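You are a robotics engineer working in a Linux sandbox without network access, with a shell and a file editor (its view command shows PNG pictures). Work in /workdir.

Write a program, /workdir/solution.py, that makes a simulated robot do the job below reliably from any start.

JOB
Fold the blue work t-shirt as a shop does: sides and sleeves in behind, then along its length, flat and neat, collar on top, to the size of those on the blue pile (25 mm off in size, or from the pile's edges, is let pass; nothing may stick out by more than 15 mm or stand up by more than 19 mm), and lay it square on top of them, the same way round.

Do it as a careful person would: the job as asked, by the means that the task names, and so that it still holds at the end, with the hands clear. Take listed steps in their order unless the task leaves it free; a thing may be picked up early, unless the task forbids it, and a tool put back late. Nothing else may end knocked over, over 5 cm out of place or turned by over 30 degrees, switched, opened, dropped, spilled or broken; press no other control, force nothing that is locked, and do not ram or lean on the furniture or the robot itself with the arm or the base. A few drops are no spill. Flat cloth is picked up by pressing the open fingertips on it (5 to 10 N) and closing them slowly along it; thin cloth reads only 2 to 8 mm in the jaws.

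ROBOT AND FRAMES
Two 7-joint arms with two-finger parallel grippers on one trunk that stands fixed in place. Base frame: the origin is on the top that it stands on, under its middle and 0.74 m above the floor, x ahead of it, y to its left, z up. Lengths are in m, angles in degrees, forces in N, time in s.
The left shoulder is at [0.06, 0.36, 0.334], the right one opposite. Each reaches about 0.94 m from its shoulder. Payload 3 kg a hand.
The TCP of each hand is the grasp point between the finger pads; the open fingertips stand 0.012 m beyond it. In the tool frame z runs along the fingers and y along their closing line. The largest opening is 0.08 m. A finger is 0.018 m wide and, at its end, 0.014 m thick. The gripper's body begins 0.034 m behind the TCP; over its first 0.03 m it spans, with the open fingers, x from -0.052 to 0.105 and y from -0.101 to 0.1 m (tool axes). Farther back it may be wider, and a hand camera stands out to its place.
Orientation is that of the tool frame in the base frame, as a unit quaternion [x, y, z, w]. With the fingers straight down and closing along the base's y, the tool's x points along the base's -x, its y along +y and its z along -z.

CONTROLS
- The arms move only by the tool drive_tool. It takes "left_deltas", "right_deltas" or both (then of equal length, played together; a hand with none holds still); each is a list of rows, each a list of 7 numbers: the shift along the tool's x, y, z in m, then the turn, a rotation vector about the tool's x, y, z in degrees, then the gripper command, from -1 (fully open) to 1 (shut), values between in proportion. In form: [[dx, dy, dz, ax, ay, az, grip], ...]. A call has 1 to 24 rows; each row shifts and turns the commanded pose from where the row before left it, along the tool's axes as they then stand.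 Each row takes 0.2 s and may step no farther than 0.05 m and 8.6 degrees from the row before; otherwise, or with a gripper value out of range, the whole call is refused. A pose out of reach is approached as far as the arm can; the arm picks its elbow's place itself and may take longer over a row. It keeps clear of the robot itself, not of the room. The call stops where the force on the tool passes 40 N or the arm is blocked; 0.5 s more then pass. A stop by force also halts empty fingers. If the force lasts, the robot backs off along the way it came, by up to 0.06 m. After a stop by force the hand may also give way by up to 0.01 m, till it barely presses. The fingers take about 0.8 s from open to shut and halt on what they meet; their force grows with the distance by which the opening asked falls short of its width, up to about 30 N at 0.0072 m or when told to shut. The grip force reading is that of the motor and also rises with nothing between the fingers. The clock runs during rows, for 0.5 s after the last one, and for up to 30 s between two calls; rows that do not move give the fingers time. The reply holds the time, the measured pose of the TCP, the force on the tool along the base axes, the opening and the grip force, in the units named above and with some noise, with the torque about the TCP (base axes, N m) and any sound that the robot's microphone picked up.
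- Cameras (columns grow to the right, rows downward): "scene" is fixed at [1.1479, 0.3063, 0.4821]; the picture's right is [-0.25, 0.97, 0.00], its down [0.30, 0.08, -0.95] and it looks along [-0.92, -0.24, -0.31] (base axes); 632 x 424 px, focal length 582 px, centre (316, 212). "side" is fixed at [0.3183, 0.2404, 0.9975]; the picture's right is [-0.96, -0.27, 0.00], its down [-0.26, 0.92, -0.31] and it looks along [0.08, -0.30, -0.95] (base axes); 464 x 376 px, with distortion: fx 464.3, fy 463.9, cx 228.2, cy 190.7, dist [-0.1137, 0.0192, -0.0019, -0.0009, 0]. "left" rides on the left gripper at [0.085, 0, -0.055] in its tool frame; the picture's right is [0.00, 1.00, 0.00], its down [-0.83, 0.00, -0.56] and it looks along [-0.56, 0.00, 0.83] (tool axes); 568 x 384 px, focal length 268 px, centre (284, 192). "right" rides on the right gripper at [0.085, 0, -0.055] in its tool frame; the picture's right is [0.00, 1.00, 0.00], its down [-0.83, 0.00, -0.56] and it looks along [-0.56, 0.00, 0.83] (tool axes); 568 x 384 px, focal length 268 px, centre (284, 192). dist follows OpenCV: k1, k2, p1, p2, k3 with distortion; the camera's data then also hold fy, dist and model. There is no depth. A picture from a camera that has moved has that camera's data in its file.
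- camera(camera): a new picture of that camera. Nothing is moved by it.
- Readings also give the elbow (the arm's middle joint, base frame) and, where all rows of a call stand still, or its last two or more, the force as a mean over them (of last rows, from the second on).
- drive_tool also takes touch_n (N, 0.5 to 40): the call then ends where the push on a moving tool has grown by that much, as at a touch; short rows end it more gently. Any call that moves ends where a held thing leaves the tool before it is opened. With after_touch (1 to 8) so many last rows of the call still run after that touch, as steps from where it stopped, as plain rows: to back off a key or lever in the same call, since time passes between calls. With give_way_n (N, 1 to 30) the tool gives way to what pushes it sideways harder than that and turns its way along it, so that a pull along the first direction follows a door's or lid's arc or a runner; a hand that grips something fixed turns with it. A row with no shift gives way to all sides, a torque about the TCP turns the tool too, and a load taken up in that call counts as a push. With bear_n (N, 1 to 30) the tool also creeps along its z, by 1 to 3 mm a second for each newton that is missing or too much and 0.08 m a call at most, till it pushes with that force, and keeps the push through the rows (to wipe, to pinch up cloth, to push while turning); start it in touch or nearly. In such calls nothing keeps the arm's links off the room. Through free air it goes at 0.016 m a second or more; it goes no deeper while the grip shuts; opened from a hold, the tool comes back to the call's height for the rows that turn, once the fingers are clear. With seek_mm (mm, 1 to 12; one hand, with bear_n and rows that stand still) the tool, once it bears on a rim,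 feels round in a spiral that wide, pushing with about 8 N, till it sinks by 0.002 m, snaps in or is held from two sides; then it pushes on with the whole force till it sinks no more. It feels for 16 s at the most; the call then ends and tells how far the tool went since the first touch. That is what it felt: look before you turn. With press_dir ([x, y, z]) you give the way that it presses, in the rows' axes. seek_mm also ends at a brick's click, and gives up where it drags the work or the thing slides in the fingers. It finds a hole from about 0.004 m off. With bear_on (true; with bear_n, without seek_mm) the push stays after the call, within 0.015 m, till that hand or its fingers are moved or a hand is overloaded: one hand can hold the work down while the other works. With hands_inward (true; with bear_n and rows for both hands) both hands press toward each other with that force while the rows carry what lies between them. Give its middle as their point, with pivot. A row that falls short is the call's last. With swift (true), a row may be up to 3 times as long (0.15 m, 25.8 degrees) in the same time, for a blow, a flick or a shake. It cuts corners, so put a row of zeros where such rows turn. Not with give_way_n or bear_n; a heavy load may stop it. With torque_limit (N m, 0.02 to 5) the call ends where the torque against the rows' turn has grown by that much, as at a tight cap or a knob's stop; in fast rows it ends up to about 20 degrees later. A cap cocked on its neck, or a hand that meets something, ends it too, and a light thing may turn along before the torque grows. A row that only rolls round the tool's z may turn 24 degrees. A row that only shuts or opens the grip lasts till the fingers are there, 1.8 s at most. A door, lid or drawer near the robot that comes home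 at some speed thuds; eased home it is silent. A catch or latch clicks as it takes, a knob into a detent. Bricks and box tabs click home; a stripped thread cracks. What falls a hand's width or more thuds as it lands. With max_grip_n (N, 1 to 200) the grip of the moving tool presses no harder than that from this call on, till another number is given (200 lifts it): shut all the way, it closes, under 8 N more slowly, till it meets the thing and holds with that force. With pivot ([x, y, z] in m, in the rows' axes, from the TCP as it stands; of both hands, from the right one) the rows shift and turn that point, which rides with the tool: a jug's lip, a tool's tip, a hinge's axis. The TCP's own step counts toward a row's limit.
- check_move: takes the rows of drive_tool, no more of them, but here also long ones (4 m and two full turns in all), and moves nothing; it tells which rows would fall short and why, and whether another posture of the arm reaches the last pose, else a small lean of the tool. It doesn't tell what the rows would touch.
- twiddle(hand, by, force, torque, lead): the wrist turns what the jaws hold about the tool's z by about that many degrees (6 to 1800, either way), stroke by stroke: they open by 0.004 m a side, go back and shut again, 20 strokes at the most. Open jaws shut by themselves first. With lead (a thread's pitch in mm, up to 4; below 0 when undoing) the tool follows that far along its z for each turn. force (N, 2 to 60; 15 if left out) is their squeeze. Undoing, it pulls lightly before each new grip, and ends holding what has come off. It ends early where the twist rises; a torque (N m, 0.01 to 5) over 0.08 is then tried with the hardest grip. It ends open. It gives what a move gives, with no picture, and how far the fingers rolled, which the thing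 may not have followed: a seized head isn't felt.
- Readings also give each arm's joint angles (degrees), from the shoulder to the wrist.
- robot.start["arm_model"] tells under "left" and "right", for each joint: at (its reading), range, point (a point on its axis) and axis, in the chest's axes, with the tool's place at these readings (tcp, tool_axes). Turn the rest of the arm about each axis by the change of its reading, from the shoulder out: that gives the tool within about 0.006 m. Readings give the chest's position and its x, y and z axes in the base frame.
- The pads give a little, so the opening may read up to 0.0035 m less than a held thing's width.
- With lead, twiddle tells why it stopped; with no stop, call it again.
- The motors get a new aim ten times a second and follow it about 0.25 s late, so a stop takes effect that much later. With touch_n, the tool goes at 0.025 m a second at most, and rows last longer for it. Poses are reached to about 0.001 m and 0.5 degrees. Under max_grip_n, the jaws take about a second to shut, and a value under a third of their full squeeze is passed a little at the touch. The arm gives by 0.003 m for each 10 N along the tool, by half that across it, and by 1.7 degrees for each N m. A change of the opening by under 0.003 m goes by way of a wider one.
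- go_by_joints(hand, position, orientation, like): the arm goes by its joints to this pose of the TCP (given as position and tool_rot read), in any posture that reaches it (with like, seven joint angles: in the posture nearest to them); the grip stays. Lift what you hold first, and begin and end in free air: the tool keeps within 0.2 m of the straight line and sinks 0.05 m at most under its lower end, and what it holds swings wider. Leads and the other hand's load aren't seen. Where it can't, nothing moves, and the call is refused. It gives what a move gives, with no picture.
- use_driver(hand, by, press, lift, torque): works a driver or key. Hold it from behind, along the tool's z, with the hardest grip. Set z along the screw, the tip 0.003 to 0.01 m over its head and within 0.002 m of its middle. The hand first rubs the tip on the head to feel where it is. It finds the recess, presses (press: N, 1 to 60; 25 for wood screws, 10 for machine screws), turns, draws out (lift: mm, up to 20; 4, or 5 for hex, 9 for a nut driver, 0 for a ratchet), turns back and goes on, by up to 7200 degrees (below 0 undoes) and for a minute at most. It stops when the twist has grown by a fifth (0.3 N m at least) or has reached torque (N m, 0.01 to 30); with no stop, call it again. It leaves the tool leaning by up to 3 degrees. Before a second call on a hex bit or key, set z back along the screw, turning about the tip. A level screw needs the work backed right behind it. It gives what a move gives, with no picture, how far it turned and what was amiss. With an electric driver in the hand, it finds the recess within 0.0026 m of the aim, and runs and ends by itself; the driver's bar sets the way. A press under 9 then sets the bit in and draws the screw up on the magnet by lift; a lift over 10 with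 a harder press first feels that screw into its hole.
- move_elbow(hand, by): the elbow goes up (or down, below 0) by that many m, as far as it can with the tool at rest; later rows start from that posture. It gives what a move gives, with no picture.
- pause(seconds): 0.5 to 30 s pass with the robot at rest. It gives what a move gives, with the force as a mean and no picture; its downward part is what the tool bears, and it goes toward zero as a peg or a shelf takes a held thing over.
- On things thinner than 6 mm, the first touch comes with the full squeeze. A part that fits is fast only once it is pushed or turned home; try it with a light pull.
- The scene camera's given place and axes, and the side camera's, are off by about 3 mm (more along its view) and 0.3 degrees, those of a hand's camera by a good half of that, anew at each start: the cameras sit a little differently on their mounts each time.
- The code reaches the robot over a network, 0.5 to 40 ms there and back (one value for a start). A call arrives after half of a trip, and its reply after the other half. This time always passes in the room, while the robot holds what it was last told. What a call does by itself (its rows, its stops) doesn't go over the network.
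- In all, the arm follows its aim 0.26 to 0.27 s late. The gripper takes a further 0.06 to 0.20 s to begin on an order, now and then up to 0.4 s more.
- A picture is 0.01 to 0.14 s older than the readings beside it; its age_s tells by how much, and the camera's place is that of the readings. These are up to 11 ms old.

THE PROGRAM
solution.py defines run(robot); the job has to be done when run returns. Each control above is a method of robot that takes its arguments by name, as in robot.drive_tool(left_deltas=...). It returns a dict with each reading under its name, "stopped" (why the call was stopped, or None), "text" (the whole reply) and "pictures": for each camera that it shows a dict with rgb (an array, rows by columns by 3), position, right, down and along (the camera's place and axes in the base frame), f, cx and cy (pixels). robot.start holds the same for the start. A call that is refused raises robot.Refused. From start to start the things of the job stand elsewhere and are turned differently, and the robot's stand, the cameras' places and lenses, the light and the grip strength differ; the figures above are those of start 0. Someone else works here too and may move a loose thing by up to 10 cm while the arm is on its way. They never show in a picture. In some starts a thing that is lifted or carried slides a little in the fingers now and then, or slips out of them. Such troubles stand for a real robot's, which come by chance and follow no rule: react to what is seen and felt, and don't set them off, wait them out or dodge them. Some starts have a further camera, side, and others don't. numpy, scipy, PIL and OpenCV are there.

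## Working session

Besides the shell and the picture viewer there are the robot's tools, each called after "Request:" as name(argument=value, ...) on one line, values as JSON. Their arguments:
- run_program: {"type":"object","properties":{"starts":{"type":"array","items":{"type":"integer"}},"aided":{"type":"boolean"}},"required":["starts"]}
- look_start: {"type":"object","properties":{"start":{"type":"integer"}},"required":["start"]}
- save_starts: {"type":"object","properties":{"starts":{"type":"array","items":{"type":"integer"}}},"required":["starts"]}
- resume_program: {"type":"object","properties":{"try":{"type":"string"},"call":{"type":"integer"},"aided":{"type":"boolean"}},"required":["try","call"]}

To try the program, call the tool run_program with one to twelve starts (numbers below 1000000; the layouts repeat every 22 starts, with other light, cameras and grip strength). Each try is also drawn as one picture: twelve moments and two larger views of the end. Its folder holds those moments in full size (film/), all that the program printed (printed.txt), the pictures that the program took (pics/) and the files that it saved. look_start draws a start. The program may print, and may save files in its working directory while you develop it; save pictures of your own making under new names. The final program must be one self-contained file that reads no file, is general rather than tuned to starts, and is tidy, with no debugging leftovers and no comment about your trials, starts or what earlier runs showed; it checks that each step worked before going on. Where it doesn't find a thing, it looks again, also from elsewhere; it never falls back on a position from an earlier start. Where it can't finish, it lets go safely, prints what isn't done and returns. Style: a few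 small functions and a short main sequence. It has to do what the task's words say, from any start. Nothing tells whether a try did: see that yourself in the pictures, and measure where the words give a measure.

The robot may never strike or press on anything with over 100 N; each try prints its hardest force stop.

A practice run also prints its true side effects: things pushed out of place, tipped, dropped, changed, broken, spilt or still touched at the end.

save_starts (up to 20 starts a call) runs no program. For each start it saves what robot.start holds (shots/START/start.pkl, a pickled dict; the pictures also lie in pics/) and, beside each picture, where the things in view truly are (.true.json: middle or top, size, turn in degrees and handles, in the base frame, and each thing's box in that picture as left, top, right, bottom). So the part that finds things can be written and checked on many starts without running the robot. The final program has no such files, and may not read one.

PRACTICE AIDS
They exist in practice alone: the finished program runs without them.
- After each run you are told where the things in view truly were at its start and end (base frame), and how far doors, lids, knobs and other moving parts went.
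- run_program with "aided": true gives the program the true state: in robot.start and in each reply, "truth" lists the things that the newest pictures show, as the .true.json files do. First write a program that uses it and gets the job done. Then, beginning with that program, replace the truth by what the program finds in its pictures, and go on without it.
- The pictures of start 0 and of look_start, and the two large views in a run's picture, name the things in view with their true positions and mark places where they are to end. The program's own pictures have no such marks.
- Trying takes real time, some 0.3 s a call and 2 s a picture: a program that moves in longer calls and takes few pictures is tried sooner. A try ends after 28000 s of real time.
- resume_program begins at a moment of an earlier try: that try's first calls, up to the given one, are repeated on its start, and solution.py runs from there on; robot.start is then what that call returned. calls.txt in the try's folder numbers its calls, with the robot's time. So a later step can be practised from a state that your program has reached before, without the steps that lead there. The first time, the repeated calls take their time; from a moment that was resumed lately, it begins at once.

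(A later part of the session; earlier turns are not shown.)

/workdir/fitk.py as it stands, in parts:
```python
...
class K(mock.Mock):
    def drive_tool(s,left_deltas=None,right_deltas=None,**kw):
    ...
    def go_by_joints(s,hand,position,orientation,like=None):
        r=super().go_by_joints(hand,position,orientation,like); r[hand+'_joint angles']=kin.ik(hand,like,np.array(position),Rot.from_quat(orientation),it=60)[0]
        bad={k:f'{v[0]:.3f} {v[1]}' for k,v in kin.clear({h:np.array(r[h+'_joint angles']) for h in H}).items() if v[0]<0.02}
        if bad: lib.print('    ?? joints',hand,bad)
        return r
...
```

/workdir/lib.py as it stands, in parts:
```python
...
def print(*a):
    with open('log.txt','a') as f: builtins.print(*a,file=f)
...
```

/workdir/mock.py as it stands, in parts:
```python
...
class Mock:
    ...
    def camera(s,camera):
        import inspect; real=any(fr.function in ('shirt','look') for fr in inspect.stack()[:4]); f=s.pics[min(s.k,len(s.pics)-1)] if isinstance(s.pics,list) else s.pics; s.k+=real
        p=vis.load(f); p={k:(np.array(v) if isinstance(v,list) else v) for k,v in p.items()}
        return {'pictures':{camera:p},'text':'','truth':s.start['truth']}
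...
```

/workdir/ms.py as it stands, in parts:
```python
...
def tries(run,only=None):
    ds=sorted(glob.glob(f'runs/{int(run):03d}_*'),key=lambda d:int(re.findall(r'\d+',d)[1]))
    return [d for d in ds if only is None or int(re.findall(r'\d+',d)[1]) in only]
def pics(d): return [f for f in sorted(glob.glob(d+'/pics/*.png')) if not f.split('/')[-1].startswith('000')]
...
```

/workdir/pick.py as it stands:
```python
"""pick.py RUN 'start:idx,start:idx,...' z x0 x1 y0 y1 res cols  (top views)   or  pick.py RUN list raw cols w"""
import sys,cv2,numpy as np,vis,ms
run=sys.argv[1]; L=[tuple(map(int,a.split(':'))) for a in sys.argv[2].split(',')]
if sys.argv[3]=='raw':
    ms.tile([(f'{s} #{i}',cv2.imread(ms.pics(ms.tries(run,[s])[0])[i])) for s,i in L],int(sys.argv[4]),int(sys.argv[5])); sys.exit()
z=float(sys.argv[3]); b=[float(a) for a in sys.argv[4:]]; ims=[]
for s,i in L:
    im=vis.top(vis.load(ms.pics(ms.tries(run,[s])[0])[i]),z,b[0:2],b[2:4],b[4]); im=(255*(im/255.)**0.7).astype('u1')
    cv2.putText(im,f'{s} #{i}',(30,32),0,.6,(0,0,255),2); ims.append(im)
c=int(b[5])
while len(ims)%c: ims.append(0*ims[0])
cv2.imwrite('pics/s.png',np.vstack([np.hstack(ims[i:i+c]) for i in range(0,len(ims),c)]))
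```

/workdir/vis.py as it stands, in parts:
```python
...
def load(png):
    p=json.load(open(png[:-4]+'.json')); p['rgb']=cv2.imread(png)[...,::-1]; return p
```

View /workdir/pics/s.png

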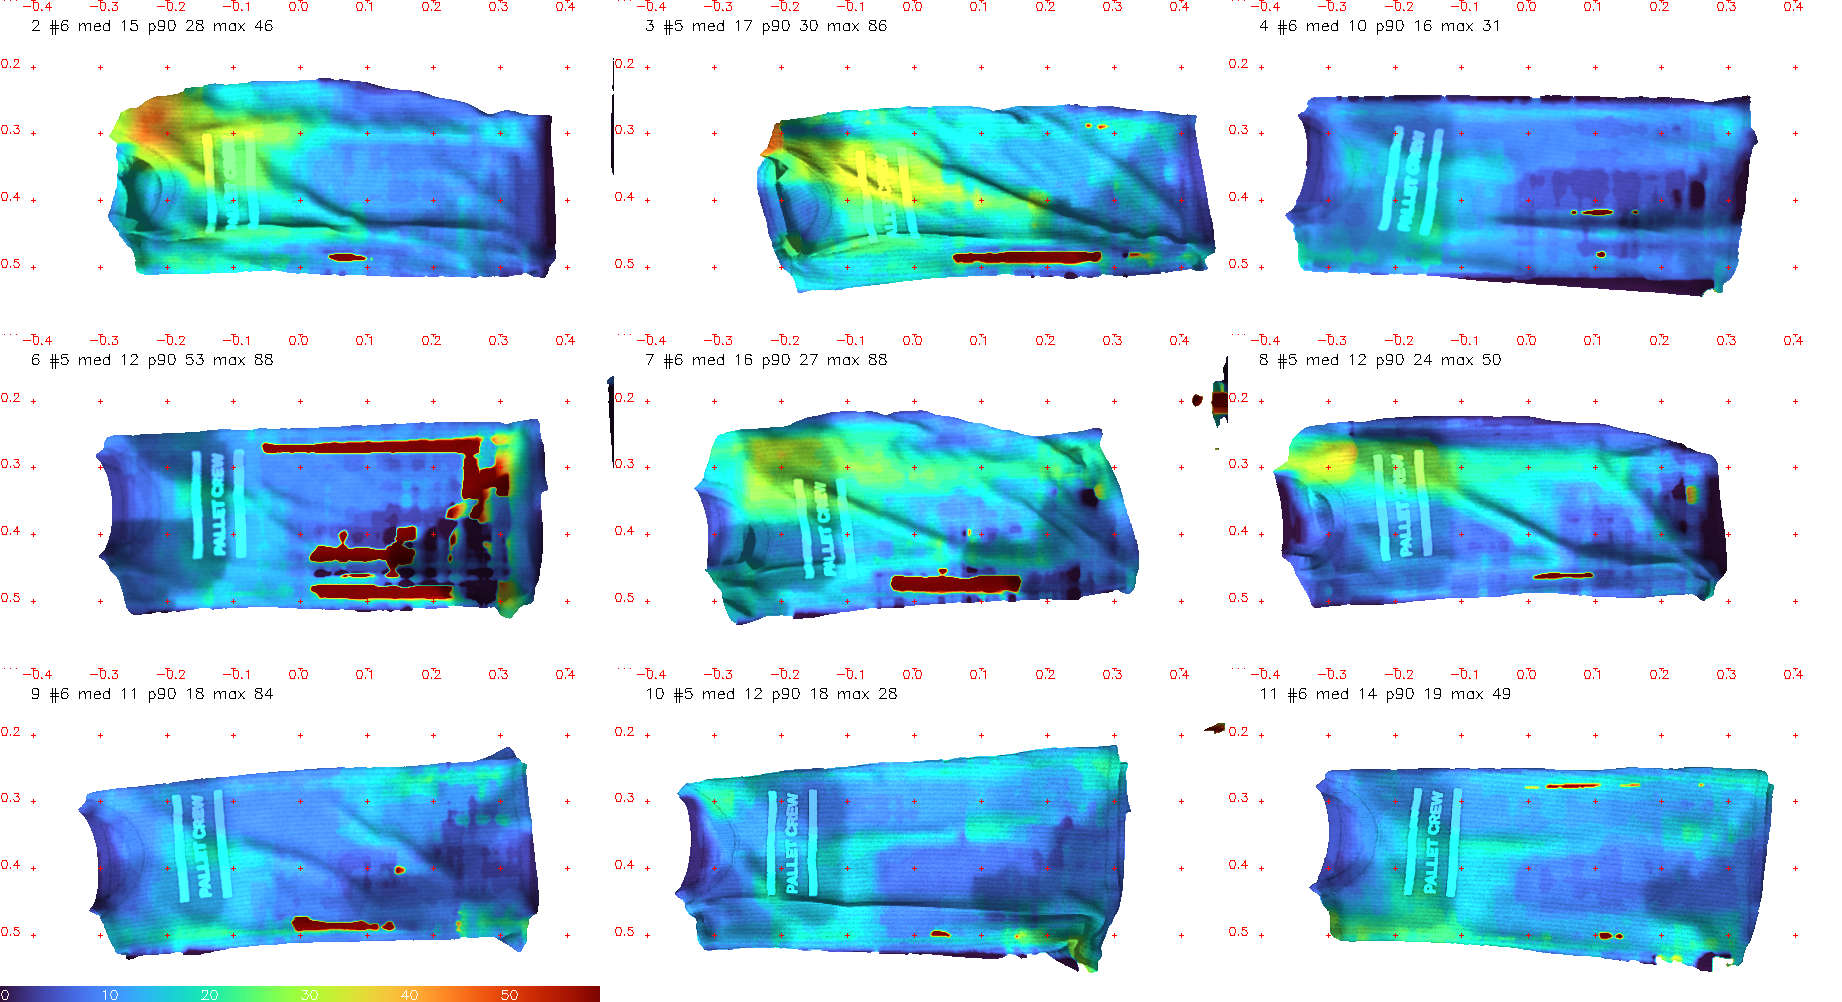

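```bash
cd /workdir && python3 - <<'E'
import json,glob,numpy as np,pickle
for i in range(22):
    try: T=json.load(open(f'shots/{i}/pics/000_scene.true.json'))['things']
    except Exception as e: print(i,e); continue
    for f in glob.glob(f'shots/{i}/pics/*.true.json'):
        for t in json.load(open(f))['things']:
            if not any(t['centre']==u['centre'] for u in T): T.append(t)
    S=[t for t in T if 'blue' in t['name']]; P=[t for t in T if 'folded' in t['name']]
    s=pickle.load(open(f'shots/{i}/start.pkl','rb'))
    print(i,[(t['centre'][:2],t['yaw']) for t in P],'heap ymax',max(c[1] for c in S[0]['corners']),[t['name'] for t in T if 't-shirt' not in t['name']],s['right_position'],s['left_tool_rot'],s['right_tool_rot'])
print(s['arm_model']['left']['range'],s['arm_model']['right']['range'])
E
python3 pick.py 18 '0:0,1:0,2:0,3:0,4:0,6:0,7:0,8:0,9:0,10:0,11:0,14:0' 0.0 -0.05 0.7 0.2 1.2 0.0022 4
```

```text
0 [([0.305, 0.6], 96.0), ([0.291, 0.588], 94.0)] heap ymax 0.332 [] [0.6753, -0.035, 0.2981] [0.0, 1.0, 0.0, 0.0] [0.0, 1.0, 0.0, 0.0]
1 [([0.267, 0.69], 104.0), ([0.255, 0.679], 101.0)] heap ymax 0.405 [] [0.6074, 0.0931, 0.2808] [0.0, 1.0, 0.0, 0.0] [0.0, 1.0, 0.0, 0.0]
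2 [([0.201, 0.612], 91.0), ([0.184, 0.607], 88.0)] heap ymax 0.415 [] [0.4851, -0.0043, 0.331] [0.0, 1.0, 0.0, 0.0] [0.0, 1.0, 0.0, 0.0]
3 [([0.234, 0.637], 100.0), ([0.22, 0.622], 98.0)] heap ymax 0.381 [] [0.5728, 0.0755, 0.3027] [0.0, 1.0, 0.0, 0.0] [0.0, 1.0, 0.0, 0.0]
4 [([0.314, 0.7], 82.0), ([0.298, 0.701], 79.0)] heap ymax 0.41 [] [0.5775, 0.1022, 0.317] [0.0, 1.0, 0.0, 0.0] [0.0, 1.0, 0.0, 0.0]
5 [] heap ymax 0.318 [] [0.5441, -0.113, 0.2999] [0.0, 1.0, 0.0, 0.0] [0.0, 1.0, 0.0, 0.0]
6 [([0.306, 0.607], 96.0), ([0.292, 0.595], 93.0)] heap ymax 0.319 [] [0.5294, -0.0211, 0.3026] [0.0, 1.0, 0.0, 0.0] [0.0, 1.0, 0.0, 0.0]
7 [([0.258, 0.623], 105.0), ([0.246, 0.613], 102.0)] heap ymax 0.337 [] [0.6477, -0.0534, 0.272] [0.0, 1.0, 0.0, 0.0] [0.0, 1.0, 0.0, 0.0]
8 [([0.289, 0.683], 87.0), ([0.273, 0.684], 84.0)] heap ymax 0.372 [] [0.554, 0.0805, 0.313] [0.0, 1.0, 0.0, 0.0] [0.0, 1.0, 0.0, 0.0]
9 [([0.235, 0.641], 94.0), ([0.22, 0.632], 92.0)] heap ymax 0.363 [] [0.6248, 0.0334, 0.2742] [0.0, 1.0, 0.0, 0.0] [0.0, 1.0, 0.0, 0.0]
10 [([0.257, 0.619], 89.0), ([0.24, 0.617], 87.0)] heap ymax 0.297 [] [0.5887, -0.0311, 0.2649] [0.0, 1.0, 0.0, 0.0] [0.0, 1.0, 0.0, 0.0]
11 [([0.202, 0.625], 92.0), ([0.185, 0.619], 89.0)] heap ymax 0.404 [] [0.4851, 0.0018, 0.3188] [0.0, 1.0, 0.0, 0.0] [0.0, 1.0, 0.0, 0.0]
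12 [([0.337, 0.612], 88.0), ([0.32, 0.611], 86.0)] heap ymax 0.33 [] [0.5564, -0.0634, 0.2739] [0.0, 1.0, 0.0, 0.0] [0.0, 1.0, 0.0, 0.0]
13 [([0.333, 0.617], 82.0), ([0.317, 0.618], 79.0)] heap ymax 0.357 [] [0.5706, -0.0878, 0.295] [0.0, 1.0, 0.0, 0.0] [0.0, 1.0, 0.0, 0.0]
14 [([0.303, 0.689], 97.0), ([0.289, 0.676], 95.0)] heap ymax 0.393 [] [0.4788, 0.0782, 0.2733] [0.0, 1.0, 0.0, 0.0] [0.0, 1.0, 0.0, 0.0]
15 [([0.226, 0.6], 83.0), ([0.21, 0.602], 81.0)] heap ymax 0.331 [] [0.6178, -0.1078, 0.3338] [0.0, 1.0, 0.0, 0.0] [0.0, 1.0, 0.0, 0.0]
16 [([0.317, 0.622], 81.0), ([0.301, 0.622], 78.0)] heap ymax 0.324 [] [0.5539, -0.0815, 0.351] [0.0, 1.0, 0.0, 0.0] [0.0, 1.0, 0.0, 0.0]
17 [] heap ymax 0.366 [] [0.553, -0.088, 0.3396] [0.0, 1.0, 0.0, 0.0] [0.0, 1.0, 0.0, 0.0]
18 [([0.257, 0.614], 102.0), ([0.244, 0.6], 99.0)] heap ymax 0.332 [] [0.5925, -0.1158, 0.2545] [0.0, 1.0, 0.0, 0.0] [0.0, 1.0, 0.0, 0.0]
19 [([0.3, 0.603], 79.0), ([0.285, 0.601], 77.0)] heap ymax 0.31 [] [0.5739, -0.1291, 0.3444] [0.0, 1.0, 0.0, 0.0] [0.0, 1.0, 0.0, 0.0]
20 [([0.286, 0.622], 92.0), ([0.269, 0.616], 89.0)] heap ymax 0.256 [] [0.6333, -0.1158, 0.2837] [0.0, 1.0, 0.0, 0.0] [0.0, 1.0, 0.0, 0.0]
21 [([0.287, 0.66], 83.0), ([0.27, 0.661], 80.0)] heap ymax 0.417 [] [0.5521, 0.0922, 0.3243] [0.0, 1.0, 0.0, 0.0] [0.0, 1.0, 0.0, 0.0]
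[[-164.0, 164.0], [-99.0, 99.0], [-164.0, 164.0], [6.0, 174.0], [-164.0, 164.0], [-33.0, 179.0], [-209.0, 119.0]] [[-164.0, 164.0], [-99.0, 99.0], [-164.0, 164.0], [6.0, 174.0], [-164.0, 164.0], [-33.0, 179.0], [-209.0, 119.0]]
```

View /workdir/pics/s.png

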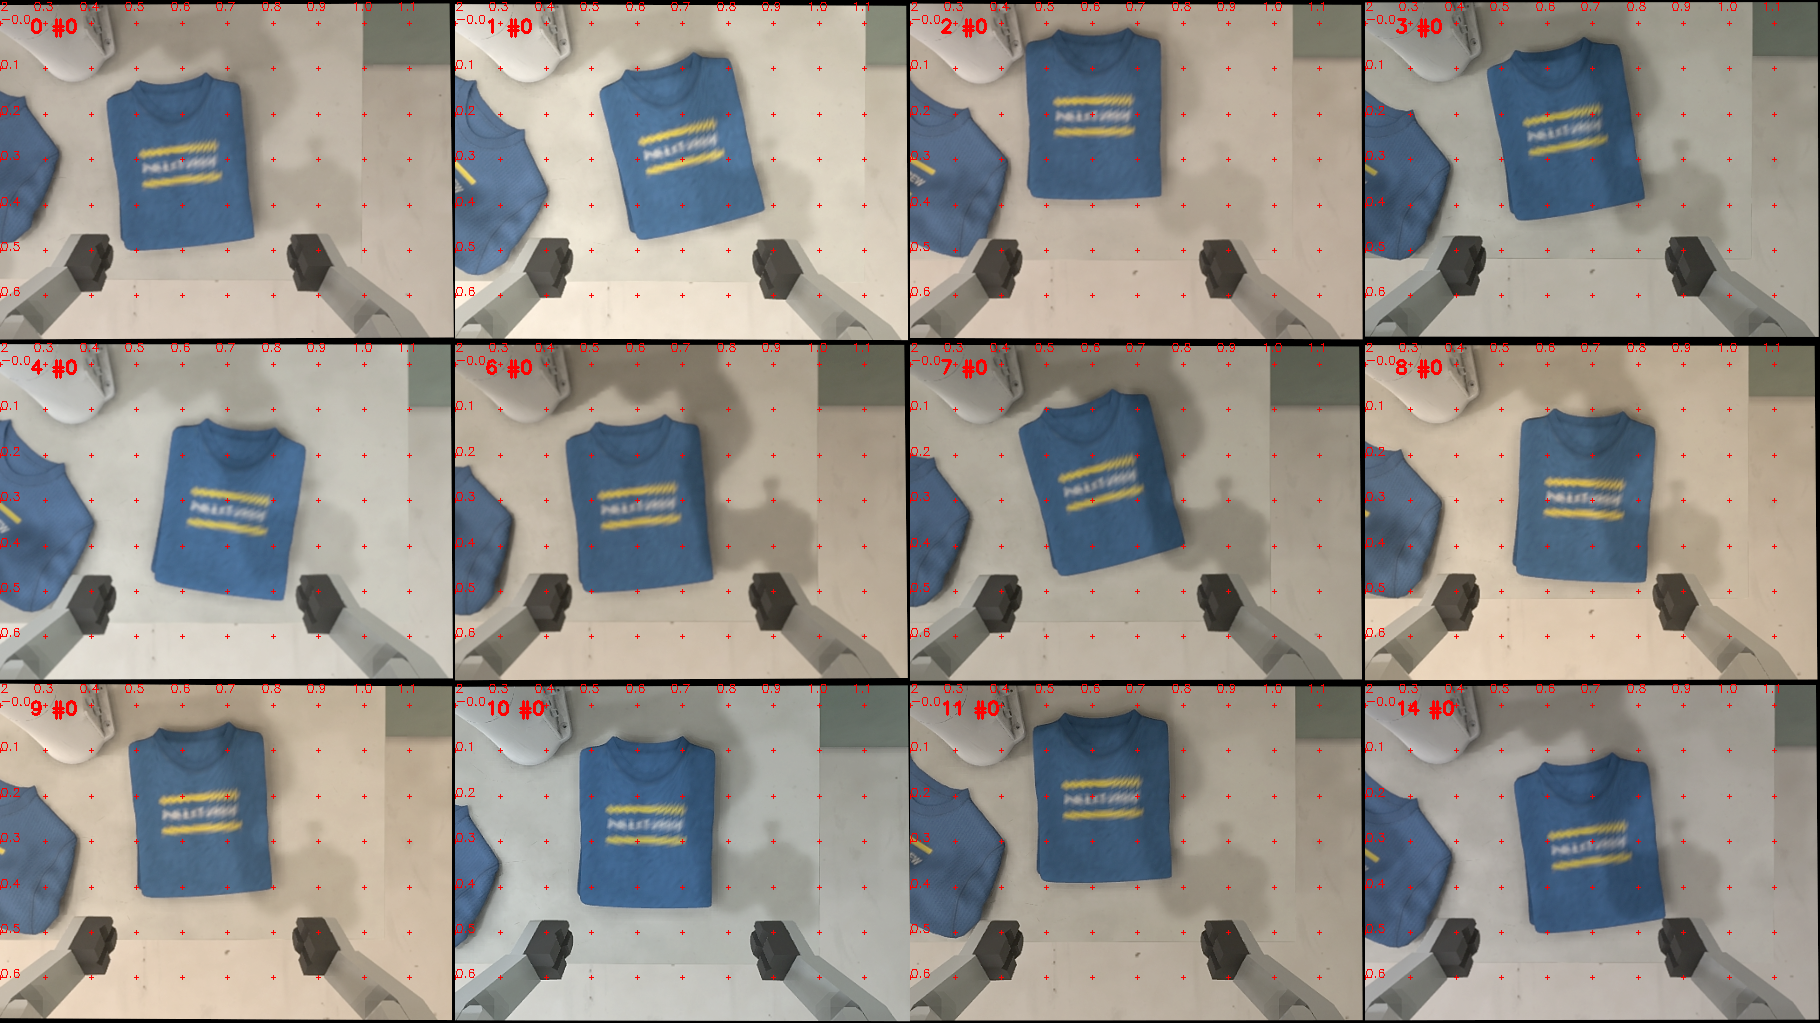

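```bash
cd /workdir && cat > fold.py <<'E'
import re
from collections import namedtuple

import cv2
import numpy as np
from scipy import ndimage as ndi
from scipy.spatial.transform import Rotation as Rot

V = dict(hem_gap=0.06, hem_in=0.022, hem_off=0.105, hem_min=0.0037, h_collar=0.295, h_hem=0.255, yc=-0.08,
         m_in=0.025, m_gap=0.06, m_force=6, Lc=0.385, m_swing=0, m_rel='follow', m_up=0.01, m_end=0.0,
         e_in=0.015, e_gap=0.06, e_side=0.03, e_z=0.11, e_rel='follow', e_swing=10, e_force=6, back=True)

HANDS = ('left', 'right')
SIDE = {'left': 1, 'right': -1}
BASE = {'left': np.array([0.06, 0.36]), 'right': np.array([0.06, -0.36])}
DOWN = Rot.from_quat([0, 1, 0, 0])
OPEN, SHUT = 0.08, 0.0
PILE_TOP = 0.039
CELL, CORNER, GRID = 0.002, np.array([-0.25, -0.7]), (500, 950)

Box = namedtuple('Box', 'centre heading length width')


class Trouble(Exception):
    """A step did not work."""


# ---------------------------------------------------------------- poses and motion

def unit(heading):
    return np.array([np.cos(np.radians(heading)), np.sin(np.radians(heading))])


def axes(heading):
    """Rows: along the heading, and to its left."""
    return np.array([unit(heading), unit(heading + 90)])


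def bearing(v):
    return np.degrees(np.arctan2(v[1], v[0]))


def pose(xy, z, yaw, swing=(0, 0), gap=SHUT):
    """Place, yaw (the camera is on the side opposite to it), swing of the fingertips toward x and y, jaw gap."""
    return np.array([xy[0], xy[1], z, yaw, swing[0], swing[1], gap], float)


def shifted(p, dx=0.0, dy=0.0, dz=0.0, gap=None):
    return np.r_[p[:3] + [dx, dy, dz], p[3:6], p[6] if gap is None else gap]


def looking(xy, z, yaw, gap=OPEN):
    """The pose in which the hand's camera looks straight down."""
    return pose(xy, z, yaw, -34 * unit(yaw), gap)


def rotation(p):
    p = np.asarray(p)
    swing = np.stack([p[..., 5], -p[..., 4], 0 * p[..., 3]], -1)
    yaw = p[..., 3:4] * [0, 0, 1]
    return Rot.from_rotvec(swing, degrees=True) * Rot.from_rotvec(yaw, degrees=True) * DOWN


def grip(gap):
    return float(np.clip(1 - gap / 0.04, -1, 1))


def sample(ways, step):
    """Cuts the hands' ways (equally many poses each) into rows that start and end gently."""
    count = len(next(iter(ways.values())))

    def at(way, t):
        poses = np.stack([np.interp(t, range(count), column) for column in way.T], 1)
        poses[:, 6] = way[np.ceil(t - 1e-9).astype(int), 6]
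        return poses

    fine = np.linspace(0, count - 1, 12 * count)
    cost = np.full(len(fine) - 1, 1e-5)
    for way in ways.values():
        poses = at(way, fine)
        turns = rotation(poses)
        cost = np.maximum(cost, np.linalg.norm(np.diff(poses[:, :3], axis=0), axis=1) / step)
        cost = np.maximum(cost, np.degrees((turns[:-1].inv() * turns[1:]).magnitude()) / 8.2)
    total = np.r_[0, np.cumsum(cost)]
    shares = np.cumsum([0.6] + [1] * int(np.ceil(total[-1] - 1.45)) + [0.6, 0.25])
    t = np.interp(shares / shares[-1] * total[-1], total, fine)
    return {hand: at(way, t) for hand, way in ways.items()}


class Arms:
    """Moves the hands through poses given in the base frame."""

    def __init__(self, robot):
        self.robot, self.state = robot, robot.start
        self.aim = {h: pose(self.place(h), self.place(h)[2], 0, gap=OPEN) for h in HANDS}

    def place(self, hand):
        return np.array(self.state[hand + '_position'])

    def width(self, hand):
        return self.state[hand + '_width']

    def now(self, hand):
        return np.r_[self.place(hand), self.aim[hand][3:]]

    def rows(self, hand, poses):
        places = np.vstack([self.place(hand), poses[:, :3]])
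        turns = Rot.from_quat(np.vstack([self.state[hand + '_tool_rot'], rotation(poses).as_quat()]))
        shifts = turns[:-1].inv().apply(np.diff(places, axis=0))
        angles = (turns[:-1].inv() * turns[1:]).as_rotvec(degrees=True)
        for part, most in ((shifts, 0.0499), (angles, 8.59)):
            part *= most / np.maximum(most, np.linalg.norm(part, axis=1, keepdims=True))
        return np.c_[shifts, angles, [grip(g) for g in poses[:, 6]]].tolist()

    def follow(self, paths, **options):
        done, count, misses = 0, len(next(iter(paths.values()))), 0
        while done < count:
            size = int(np.ceil((count - done) / np.ceil((count - done) / 24)))
            rows = {h + '_deltas': self.rows(h, path[done:done + size]) for h, path in paths.items()}
            self.state = self.robot.drive_tool(**rows, **options)
            short = re.search(r'out of reach[^\n]*?row (\d+)', self.state['text'])
            done += int(short.group(1)) if short else size
            misses += bool(short)
            self.aim.update({h: path[done - 1] for h, path in paths.items()})
            if self.state['stopped'] and 'touch_n' in options:
                return
            if self.state['stopped'] or misses > 8:
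                raise Trouble(self.state['stopped'] or 'a pose is out of reach')

    def go(self, *stages, step=0.047, **options):
        """Each stage gives a pose for every hand that moves."""
        ways = {h: np.array([self.now(h)] + [stage[h] for stage in stages]) for h in stages[0]}
        self.follow(sample(ways, step), **options)

    def one(self, hand, *poses, **options):
        self.go(*({hand: p} for p in poses), **options)

    def by(self, hands, dx=0.0, dy=0.0, dz=0.0, gap=None):
        return {h: shifted(self.now(h), dx, dy, dz, gap) for h in hands}

    def jaws(self, hands, gaps, **options):
        rows = [[0, 0, 0, 0, 0, 0, grip(g)] for g in gaps]
        self.state = self.robot.drive_tool(**{h + '_deltas': rows for h in hands}, **options)
        for hand in hands:
            self.aim[hand] = shifted(self.aim[hand], gap=gaps[-1])

    def swing_to(self, hand, p, like=None):
        """Goes by the joints, so that the elbow ends up above the arm."""
        azimuth = bearing(p[:2] - BASE[hand])
        roll = (SIDE[hand] * (p[3] - azimuth) + 225) % 360 - 225
        like = like or [-SIDE[hand] * azimuth, 10, 0, 120, 0, 60, float(np.clip(roll, -195, 105))]
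        self.state = self.robot.go_by_joints(hand=hand, position=p[:3].tolist(),
                                             orientation=rotation(p).as_quat().tolist(), like=like)
        self.aim[hand] = shifted(p, gap=self.aim[hand][6])

    def pinch(self, hands, z=0.0165, force=6):
        """Presses the open fingertips on the cloth and closes them along it; gives the thinnest reading."""
        self.go({h: shifted(self.now(h), dz=z - self.place(h)[2]) for h in hands}, step=0.015)
        self.jaws(hands, [self.aim[hands[0]][6]] * 3 + [SHUT], bear_n=force)
        return min(self.width(h) for h in hands)

    def look(self, hand):
        return self.robot.camera(camera=hand)['pictures'][hand]


# ---------------------------------------------------------------- seeing

def cells(points):
    return np.moveaxis((np.asarray(points) - CORNER) / CELL, -1, 0)


def blue_at(picture, z):
    """Map of the bench: where the picture shows shirt cloth in the plane at height z."""
    rgb = cv2.GaussianBlur(picture['rgb'].astype('f4'), (0, 0), 0.7)
    blueness = (rgb[..., 2] - rgb[..., 0]) / (rgb[..., 2] + rgb[..., 0] + 12)
    frame = np.array([picture[k] for k in ('right', 'down', 'along')])
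    to_camera = np.c_[CELL * frame[:, 1], CELL * frame[:, 0], frame @ (np.r_[CORNER, z] - picture['position'])]
    lens = np.array([[picture['f'], 0, picture['cx'] - 0.5], [0, picture['f'], picture['cy'] - 0.5], [0, 0, 1]])
    view = cv2.warpPerspective(blueness, lens @ to_camera, GRID[::-1], flags=cv2.INTER_LINEAR | cv2.WARP_INVERSE_MAP)
    return view > 0.13


def patches(picture, low, high):
    """Shirt-sized blue patches that fill both heights, which cuts off their side faces."""
    masks = [ndi.binary_fill_holes(ndi.binary_closing(blue_at(picture, z))) for z in {low, high}]
    labels, _ = ndi.label(ndi.binary_opening(np.all(masks, axis=0), iterations=2))
    return [labels == k for k, size in enumerate(np.bincount(labels.ravel())) if k and size * CELL ** 2 > 0.03]


def middle(mask):
    return np.argwhere(mask).mean(0) * CELL + CORNER


def patch_near(picture, point, low, high=None):
    found = patches(picture, low, high or low)
    if not found:
        raise Trouble('no shirt in view')
    return min(found, key=lambda mask: np.linalg.norm(middle(mask) - point))


def outline(mask):
    points = max(cv2.findContours(mask.astype('u1'), cv2.RETR_EXTERNAL, cv2.CHAIN_APPROX_NONE)[0], key=len)
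    return ndi.gaussian_filter1d(points[:, 0, ::-1] * CELL + CORNER, 1, axis=0, mode='wrap')


def edge(mask, point, direction, reach=0.06):
    """The first cloth point on a line through the point, coming along the direction."""
    line = point + np.arange(-reach, reach, 0.0005)[:, None] * direction
    inside = ndi.map_coordinates(mask.astype('f4'), cells(line), order=1) > 0.5
    if not inside.any():
        raise Trouble('the cloth has no edge where it should')
    return line[inside.argmax()]


def box(mask, heading=None):
    """Rectangle from the collar tips to the far end; without a heading to go by, the emptier end is the collar."""
    points = outline(mask)
    chords = (np.roll(points, 12, axis=0) - points) @ [1, 1j]
    options = np.angle((chords ** 4).sum(), deg=True) / 4 + np.array([-90, 0, 90, 180])
    if heading is None:
        spans = [(points @ unit(a), middle(mask) @ unit(a)) for a in options]
        heading = options[np.argmax([m - t.min() for t, m in spans])]
    heading += min((options - heading + 180) % 360 - 180, key=abs)
    along, across = (points @ axes(heading).T).T
    ends = np.array([np.percentile(along, [1, 93]), np.percentile(across, [12, 88])])
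    return Box(ends.mean(1) @ axes(heading), heading, *np.diff(ends).ravel())


def find_collar(mask):
    """Fits the line of collar and shoulders: point between the collar tips, heading to the hem, misfit."""
    distance = (ndi.distance_transform_edt(~mask) - ndi.distance_transform_edt(mask)) * CELL
    across = np.linspace(-0.19, 0.19, 51)
    drop = np.interp(abs(across), [0, 0.03, 0.055, 0.076, 0.092, 0.2125], [0.022, 0.02, 0.013, 0, 0.013, 0.063])
    line = np.c_[drop, across]

    def fit(origins, heading):
        points = origins[:, None] + np.r_[line, line[::5] + [0.04, 0]] @ axes(heading)
        off = ndi.map_coordinates(distance, cells(points), order=1, cval=1)
        misfit = np.minimum(abs(off[:, :51]), 0.015).mean(1) + 0.02 * (off[:, 51:] > 0).mean(1)
        return misfit.min(), heading, *origins[misfit.argmin()]

    rim = outline(mask)[::3]
    _, heading, *origin = min(fit(rim - 0.022 * unit(a), a) for a in range(-180, 180, 4))
    around = origin + np.mgrid[-8:9, -8:9].reshape(2, -1).T * 0.001
    misfit, heading, *origin = min(fit(around, a) for a in heading + np.arange(-4, 4.1, 0.5))
    return np.array(origin), heading, misfit


# ---------------------------------------------------------------- the pile

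def see_pile(arms, expected):
    return box(patch_near(arms.look('left'), expected.centre, 0.004, PILE_TOP - 0.004), expected.heading)


def find_pile(arms):
    arms.swing_to('left', looking([0.42, 0.65], 0.48, 0))
    return box(patch_near(arms.look('left'), [0.27, 0.65], 0.004, PILE_TOP - 0.004))


def push_way(pile, goal, loaded):
    """Poses of two fingertips that steer the pile along one arc to the goal."""
    turn = np.radians(goal.heading - pile.heading) or 1e-6
    chord = (goal.centre - pile.centre) @ [1, 1j]
    travel = bearing(goal.centre - pile.centre) - np.degrees(turn) / 2 - pile.heading
    side = 90 * round(travel / 90)
    depth, breadth = np.array([pile.length, pile.width])[::1 if side % 180 == 0 else -1] / 2
    bend = 2 * np.sin(turn / 2) / abs(chord)
    skew = np.radians(travel - side)
    offset = np.clip(-0.016 * bend / np.cos(skew) - depth * np.tan(skew), 0.055 - breadth, breadth - 0.055)
    way = []
    for t, back in [(0, 0.04)] + [(t, 0.009) for t in np.linspace(0, 1, 13)] + [(1, 0.03)]:
        moved = chord * np.expm1(1j * turn * t) / np.expm1(1j * turn)
        facing = pile.heading + np.degrees(turn) * t + side
        tips = pile.centre + [moved.real, moved.imag] + np.array([-depth - back, offset]) @ axes(facing)
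        way.append(pose(tips, 0.023 if loaded else 0.019, facing + (0 if loaded else 180), gap=OPEN))
    return way


def push(arms, pile, goal, loaded=False):
    """Looks at the pile from above the place to push at, then pushes it to the goal."""
    arms.swing_to('left', shifted(push_way(pile, goal, loaded)[0], dz=0.36))
    pile = see_pile(arms, pile)
    start, *way = push_way(pile, goal, loaded)
    arms.one('left', shifted(start, dz=0.12), shifted(start, dz=0.02))
    arms.one('left', start, *way, step=0.02)
    arms.go(arms.by(['left'], dz=0.16))
    return goal._replace(length=pile.length, width=pile.width)


def turn_pile(arms, home):
    """Turns the pile so that its collar points to the right, and leaves it beside the work."""
    radius = 0.14
    pole = home.centre - radius * unit(home.heading)
    pile = push(arms, home, home._replace(centre=pole + [0, radius], heading=90))
    return push(arms, pile, pile._replace(centre=np.array([0.375, min(pile.centre[1], 0.72)])))


def return_pile(arms, pile, home):
    radius, heading = 0.15, home.heading + 70
    pole = home.centre + radius * unit(home.heading + 90)
    pile = push(arms, pile, pile._replace(centre=pole + radius * unit(heading - 90), heading=heading), True)
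    pile = push(arms, pile, home, True)
    arms.swing_to('left', looking(home.centre + [0.1, 0], 0.45, 0))
    return see_pile(arms, pile)


# ---------------------------------------------------------------- folding

def slide_out(arms):
    """Slides the heap away from the left arm's foot till both shoulders can be reached."""
    arms.swing_to('left', pose([0.5, 0.42], 0.25, -30))
    arms.swing_to('right', looking([0.42, 0.05], 0.45, 0))
    for _ in range(3):
        mask = patch_near(arms.look('right'), [0.33, 0.05], 0.004)
        origin, heading, _ = find_collar(mask)

        def room(slide):
            return np.linalg.norm(origin + np.array([0.045 + slide, 0.135]) @ axes(heading) - BASE['left'])

        if room(0) > 0.30:
            return mask, origin, heading
        slide = next(d for d in np.arange(0, 0.6, 0.005) if room(d) > 0.325) * unit(heading)

        def over(z):
            return {'left': pose(origin + [0.215, 0.11] @ axes(heading), z, heading + 45),
                    'right': pose(origin + [0.16, -0.19] @ axes(heading), z, heading + 70)}

        arms.go(over(0.14), over(0.032))
        for hand in HANDS:
            arms.go(arms.by([hand], dz=-0.022), step=0.005, touch_n=2)
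        arms.go(arms.by(HANDS, *slide), step=0.018, bear_n=3)
        arms.go(arms.by(HANDS, dz=0.08), {'left': pose([0.55, 0.34], 0.16, heading + 45, gap=0.05),
                                          'right': looking([0.40, 0.05], 0.36, 0, 0.05)})
    raise Trouble('the shoulders stay out of reach')


def spread(arms, mask, origin, heading):
    """Hangs the shirt from its shoulders and lays its lower half out; the right hand keeps its shoulder."""
    spots = {h: edge(mask, origin + [0.033, s] @ axes(heading), unit(heading)) + 0.012 * unit(heading)
             for h, s in (('left', 0.15), ('right', -0.135))}
    arms.swing_to('left', pose(spots['left'] + [0.04, 0], 0.13, heading - 90), like=[55, 15, -25, 145, 40, 35, -150])
    arms.go(*({h: pose(spots[h] + [dx, 0], z, heading - 90 * SIDE[h], gap=0.05) for h in HANDS}
              for dx, z in ((0.03, 0.1), (0, 0.035))))
    arms.pinch(HANDS)
    half = np.linalg.norm(spots['left'] - spots['right']) / 2

    def both(centre, z, a, left=0, right=0):
        return {h: pose(centre + SIDE[h] * half * unit(a + 90), z, a - 90 * SIDE[h], lean * unit(a))
                for h, lean in (('left', left), ('right', right))}

    top = np.array([0.32, 0.05])
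    arms.go(both((spots['left'] + spots['right']) / 2 + [0.05, -0.03], 0.1, heading),
            both([0.42, 0.04], 0.4, 20, 0, 10), both(top, 0.69, 100, 0, 40))
    arms.jaws(HANDS, [SHUT] * 2)
    arms.go(both(top - 0.07 * unit(100), 0.6, 100, -10, 35), both(top - 0.31 * unit(100), 0.34, 100, -25, 5))
    arms.jaws(['left'], [0.05])
    arms.go({'left': shifted(arms.now('left'), -0.01, 0.04, 0.09), 'right': shifted(arms.now('right'), 0.02, -0.03, -0.02)},
            {'left': looking([0.47, 0.12], 0.40, 0, V['hem_gap']), 'right': pose([0.53, -0.36], 0.22, 180)})


def take_hem(arms):
    """The left hand pinches both layers of the hem, straight below the held shoulder."""
    mask = patch_near(arms.look('left'), [0.35, -0.1], 0.004)
    rim = outline(mask)
    near, far = (rim[np.argmax(rim @ unit(a))] for a in (140, 55))
    spot = (near + far) / 2 + V['hem_off'] * unit(bearing(far - near))
    spot = edge(mask, spot, -unit(100), 0.1) - V['hem_in'] * unit(100)
    arms.one('left', *(pose(spot, z, 10, gap=V['hem_gap']) for z in (0.1, 0.035)))
    for _ in range(3):
        if arms.pinch(['left']) >= V['hem_min']:
            return
        arms.jaws(['left'], [OPEN])
        spot = spot - 0.012 * unit(100)
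        arms.one('left', shifted(arms.now('left'), dz=0.025), pose(spot, 0.04, 10, gap=OPEN))
    arms.pinch(['left'], force=10)


def fold_sides(arms):
    """Lifts the shirt by the line from shoulder to hem and lays it down with both sides underneath."""
    y = V['yc']
    height = {'left': V['h_hem'], 'right': V['h_collar']}

    def line(half, x, z, lean, share=0.0, y=y):
        return {h: pose([x + share * height[h] * (x > 0.22 and z < 0.03), y + SIDE[h] * half], z + share * height[h] * (z == 0 or z > 0.1),
                        90 - 90 * SIDE[h], (-lean, 0)) for h in HANDS}

    def both(half, at):
        return {h: pose([at(height[h])[0], y + SIDE[h] * half], at(height[h])[1], 90 - 90 * SIDE[h], (-at(height[h])[2], 0))
                for h in HANDS}

    left, right = arms.place('left'), arms.place('right')
    half = min(0.28, np.linalg.norm(left - right) / 2)
    arms.go(line(half, 0.52, 0.22, 0, y=(left[1] + right[1]) / 2), line(0.30, 0.50, 0.54, 5))
    arms.go(line(0.35, 0.50, 0.54, 5), step=0.005, touch_n=4)
    half = (arms.place('left')[1] - arms.place('right')[1]) / 2
    near = 0.215
    arms.go(both(half, lambda h: (0.36, h + 0.15, 25)), both(half, lambda h: (near, h, 46)), step=0.04)
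    arms.go(both(half, lambda h: (near + 0.46 * h, 0.58 * h, 22)), both(half, lambda h: (near + h - 0.005, 0.022, 0)), step=0.035)
    arms.go({h: shifted(arms.now(h), dy=0.05 * SIDE[h], gap=0.012) for h in HANDS}, step=0.015)
    arms.go({h: shifted(arms.now(h), 0, 0.015 * SIDE[h], 0.05) for h in HANDS},
            {'left': looking([0.46, y + 0.04], 0.42, 0, V['m_gap']), 'right': pose([0.55, -0.4], 0.2, 180, gap=V['m_gap'])})


def pair(near, far, z, lean=0.0, gap=SHUT):
    """Both hands across the shirt, leaning so that the arms keep clear of each other and of their feet."""
    leftward = np.clip((near[1] - 0.08) / 0.2, 0, 1)
    rightward = np.clip((-0.03 - near[1]) / 0.15, 0, 1)
    return {'right': pose(near, z, 180, (-20 * rightward, 18 * leftward + lean), gap),
            'left': pose(far, z, -180, (-max(20 * rightward, 12 * leftward), -10 * leftward + lean), gap)}


def let_go(arms, kind):
    """Opens both hands while they slide off the fold."""
    if kind == 'follow':
        arms.go(arms.by(HANDS, dy=0.018, gap=0.036), step=0.008)
        arms.go(arms.by(HANDS, dy=0.02, dz=0.015), arms.by(HANDS, dy=0.025, dz=0.06), step=0.025)
    elif kind == 'comb':
        arms.jaws(HANDS, [0.024])
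        arms.go(arms.by(HANDS, dy=0.035, dz=0.005), arms.by(HANDS, dy=0.045, dz=0.06), step=0.02)
    else:
        arms.jaws(HANDS, [0.036])
        arms.go(arms.by(HANDS, dz=0.06), step=0.025)


def fold_length(arms):
    """Lifts the strip where the fold belongs and lays it back with the hem end underneath."""
    mask = patch_near(arms.look('left'), [0.36, V['yc']], 0.008)
    strip = box(mask, 90)
    along, left = axes(strip.heading)
    fold = strip.centre + (V['Lc'] - strip.length / 2) * along
    near, far = (edge(mask, fold + k * strip.width / 2 * left, -k * left) - k * V['m_in'] * left for k in (1, -1))
    above = pair(near, far, 0.15, gap=V['m_gap'])
    arms.swing_to('left', shifted(above['left'], 0.12, 0.1))
    arms.swing_to('right', above['right'])
    arms.go(*(pair(near, far, z, gap=V['m_gap']) for z in (0.09, 0.04)))
    arms.pinch(HANDS, 0.02, V['m_force'])
    tail = strip.length - V['Lc'] - 0.01

    def moved(dy, z, lean=0):
        return pair(near + [0, dy], far + [0, dy], z, lean)

    top = -0.28
    end = top + tail + V['m_end']
    arms.go(moved(top, tail + 0.012 + V['m_up']), step=0.04)
    arms.go(moved(end - 0.9 * tail - 0.01, 0.9 * tail), moved(end, 0.035, -V['m_swing']), step=0.035)
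    let_go(arms, V['m_rel'])
    arms.go({'left': pose([0.58, 0.2], 0.15, -180, gap=OPEN), 'right': pose([0.27, -0.05], 0.17, 180, gap=V['e_gap'])},
            {'left': pose([0.55, 0.42], 0.25, -150, gap=OPEN), 'right': looking([0.28, -0.2], 0.38, 180, V['e_gap'])})
    return box(patch_near(arms.look('right'), [0.36, -0.2], 0.013), 90)


def lay_on_pile(arms, packet, pile):
    """Brings the pile up to the fold, takes the fold by its corners and draws the shirt onto the pile."""
    goal = packet.centre + [0, packet.length / 2 + 0.045 + pile.length / 2]
    pile = push(arms, pile, pile._replace(centre=goal, heading=90))
    arms.one('right', pose([0.3, -0.3], 0.2, 180, (-20, 0), V['e_gap']))
    arms.swing_to('left', looking([0.38, 0.12], 0.45, -90, V['e_gap']))
    picture = arms.look('left')
    pile = box(patch_near(picture, pile.centre, 0.004, PILE_TOP - 0.004), 90)
    mask = patch_near(picture, packet.centre, 0.013)
    packet = box(mask, 90)
    along, left = axes(packet.heading)
    spots = [edge(mask, packet.centre + packet.length / 2 * along + k * (packet.width / 2 - V['e_side']) * left, -along)
             - V['e_in'] * along for k in (1, -1)]
    goals = [pile.centre + (spot - packet.centre) @ axes(packet.heading).T @ axes(pile.heading) for spot in spots]
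    above = pair(*spots, 0.15, gap=V['e_gap'])
    arms.swing_to('left', shifted(above['left'], 0.1, 0.08))
    arms.go(above, pair(*spots, 0.05, gap=V['e_gap']))
    arms.pinch(HANDS, 0.025, V['e_force'])

    def at(share, z, lean=0):
        return pair(*(a + share * (b - a) for a, b in zip(spots, goals)), z, lean)

    arms.go(at(0.02, 0.07), at(0.15, V['e_z']), at(0.8, V['e_z']), at(1, PILE_TOP + 0.035, -V['e_swing']), step=0.03)
    let_go(arms, V['e_rel'])
    arms.go({'left': pose([0.62, 0.5], 0.2, -180, gap=OPEN), 'right': pose([0.27, 0.2], 0.2, 180, gap=OPEN)},
            {'left': pose([0.6, 0.6], 0.25, -150, gap=OPEN), 'right': looking([0.3, 0.12], 0.4, 180)})
    return box(patch_near(arms.look('right'), pile.centre, 0.004, PILE_TOP + 0.012), 90)


def run(robot):
    arms = Arms(robot)
    home = find_pile(arms)
    pile = turn_pile(arms, home)
    spread(arms, *slide_out(arms))
    take_hem(arms)
    fold_sides(arms)
    packet = fold_length(arms)
    pile = lay_on_pile(arms, packet, pile)
    if V['back']:
        arms.one('right', pose([0.4, -0.35], 0.3, 180, gap=OPEN))
        return_pile(arms, pile, home)
E
python3 - <<'E'
import sys; sys.path.insert(0,'/workdir')
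import fold,vis,ms,numpy as np,re,time
np.set_printoptions(precision=3,suppress=True)
for d in ms.tries(18):
    p=vis.load(ms.pics(d)[0]); p={k:(np.array(v) if isinstance(v,list) else v) for k,v in p.items()}
    t=time.time(); m=fold.patch_near(p,[0.27,0.65],0.004,0.035); b=fold.box(m); dt=time.time()-t
    T=eval(re.search(r'pile (.*)',open(d+'/log.txt').read()).group(1))
    print(d,b.centre,round(b.heading,1),round(b.length,3),round(b.width,3),'top',(b.centre-T[0][0][:2])@fold.axes(b.heading).T,round(b.heading+90-T[0][1],1),round(dt,2))
E
```

```text
runs/018_start0 [0.307 0.6  ] 6.5 0.345 0.27 top [ 0.002 -0.001] 0.5 0.06
runs/018_start1 [0.272 0.693] 14.4 0.348 0.273 top [0.005 0.002] 0.4 0.05
runs/018_start2 [0.209 0.607] 0.9 0.344 0.27 top [ 0.008 -0.005] -0.1 0.05
runs/018_start3 [0.238 0.64 ] 10.5 0.348 0.273 top [0.005 0.003] 0.5 0.05
runs/018_start4 [0.318 0.7  ] -8.8 0.349 0.274 top [0.004 0.001] -0.8 0.05
runs/018_start6 [0.308 0.608] 6.2 0.345 0.27 top [0.002 0.001] 0.2 0.05
runs/018_start7 [0.262 0.621] 15.8 0.346 0.27 top [ 0.003 -0.003] 0.8 0.05
runs/018_start8 [0.292 0.68 ] -3.6 0.344 0.269 top [ 0.003 -0.003] -0.6 0.05
runs/018_start9 [0.238 0.641] 4.3 0.344 0.269 top [ 0.003 -0.   ] 0.3 0.05
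runs/018_start10 [0.263 0.622] -1.0 0.349 0.274 top [0.005 0.003] 0.0 0.05
runs/018_start11 [0.21  0.625] 2.1 0.346 0.272 top [ 0.008 -0.001] 0.1 0.05
runs/018_start14 [0.305 0.689] 7.7 0.35 0.273 top [0.002 0.   ] 0.7 0.05
```

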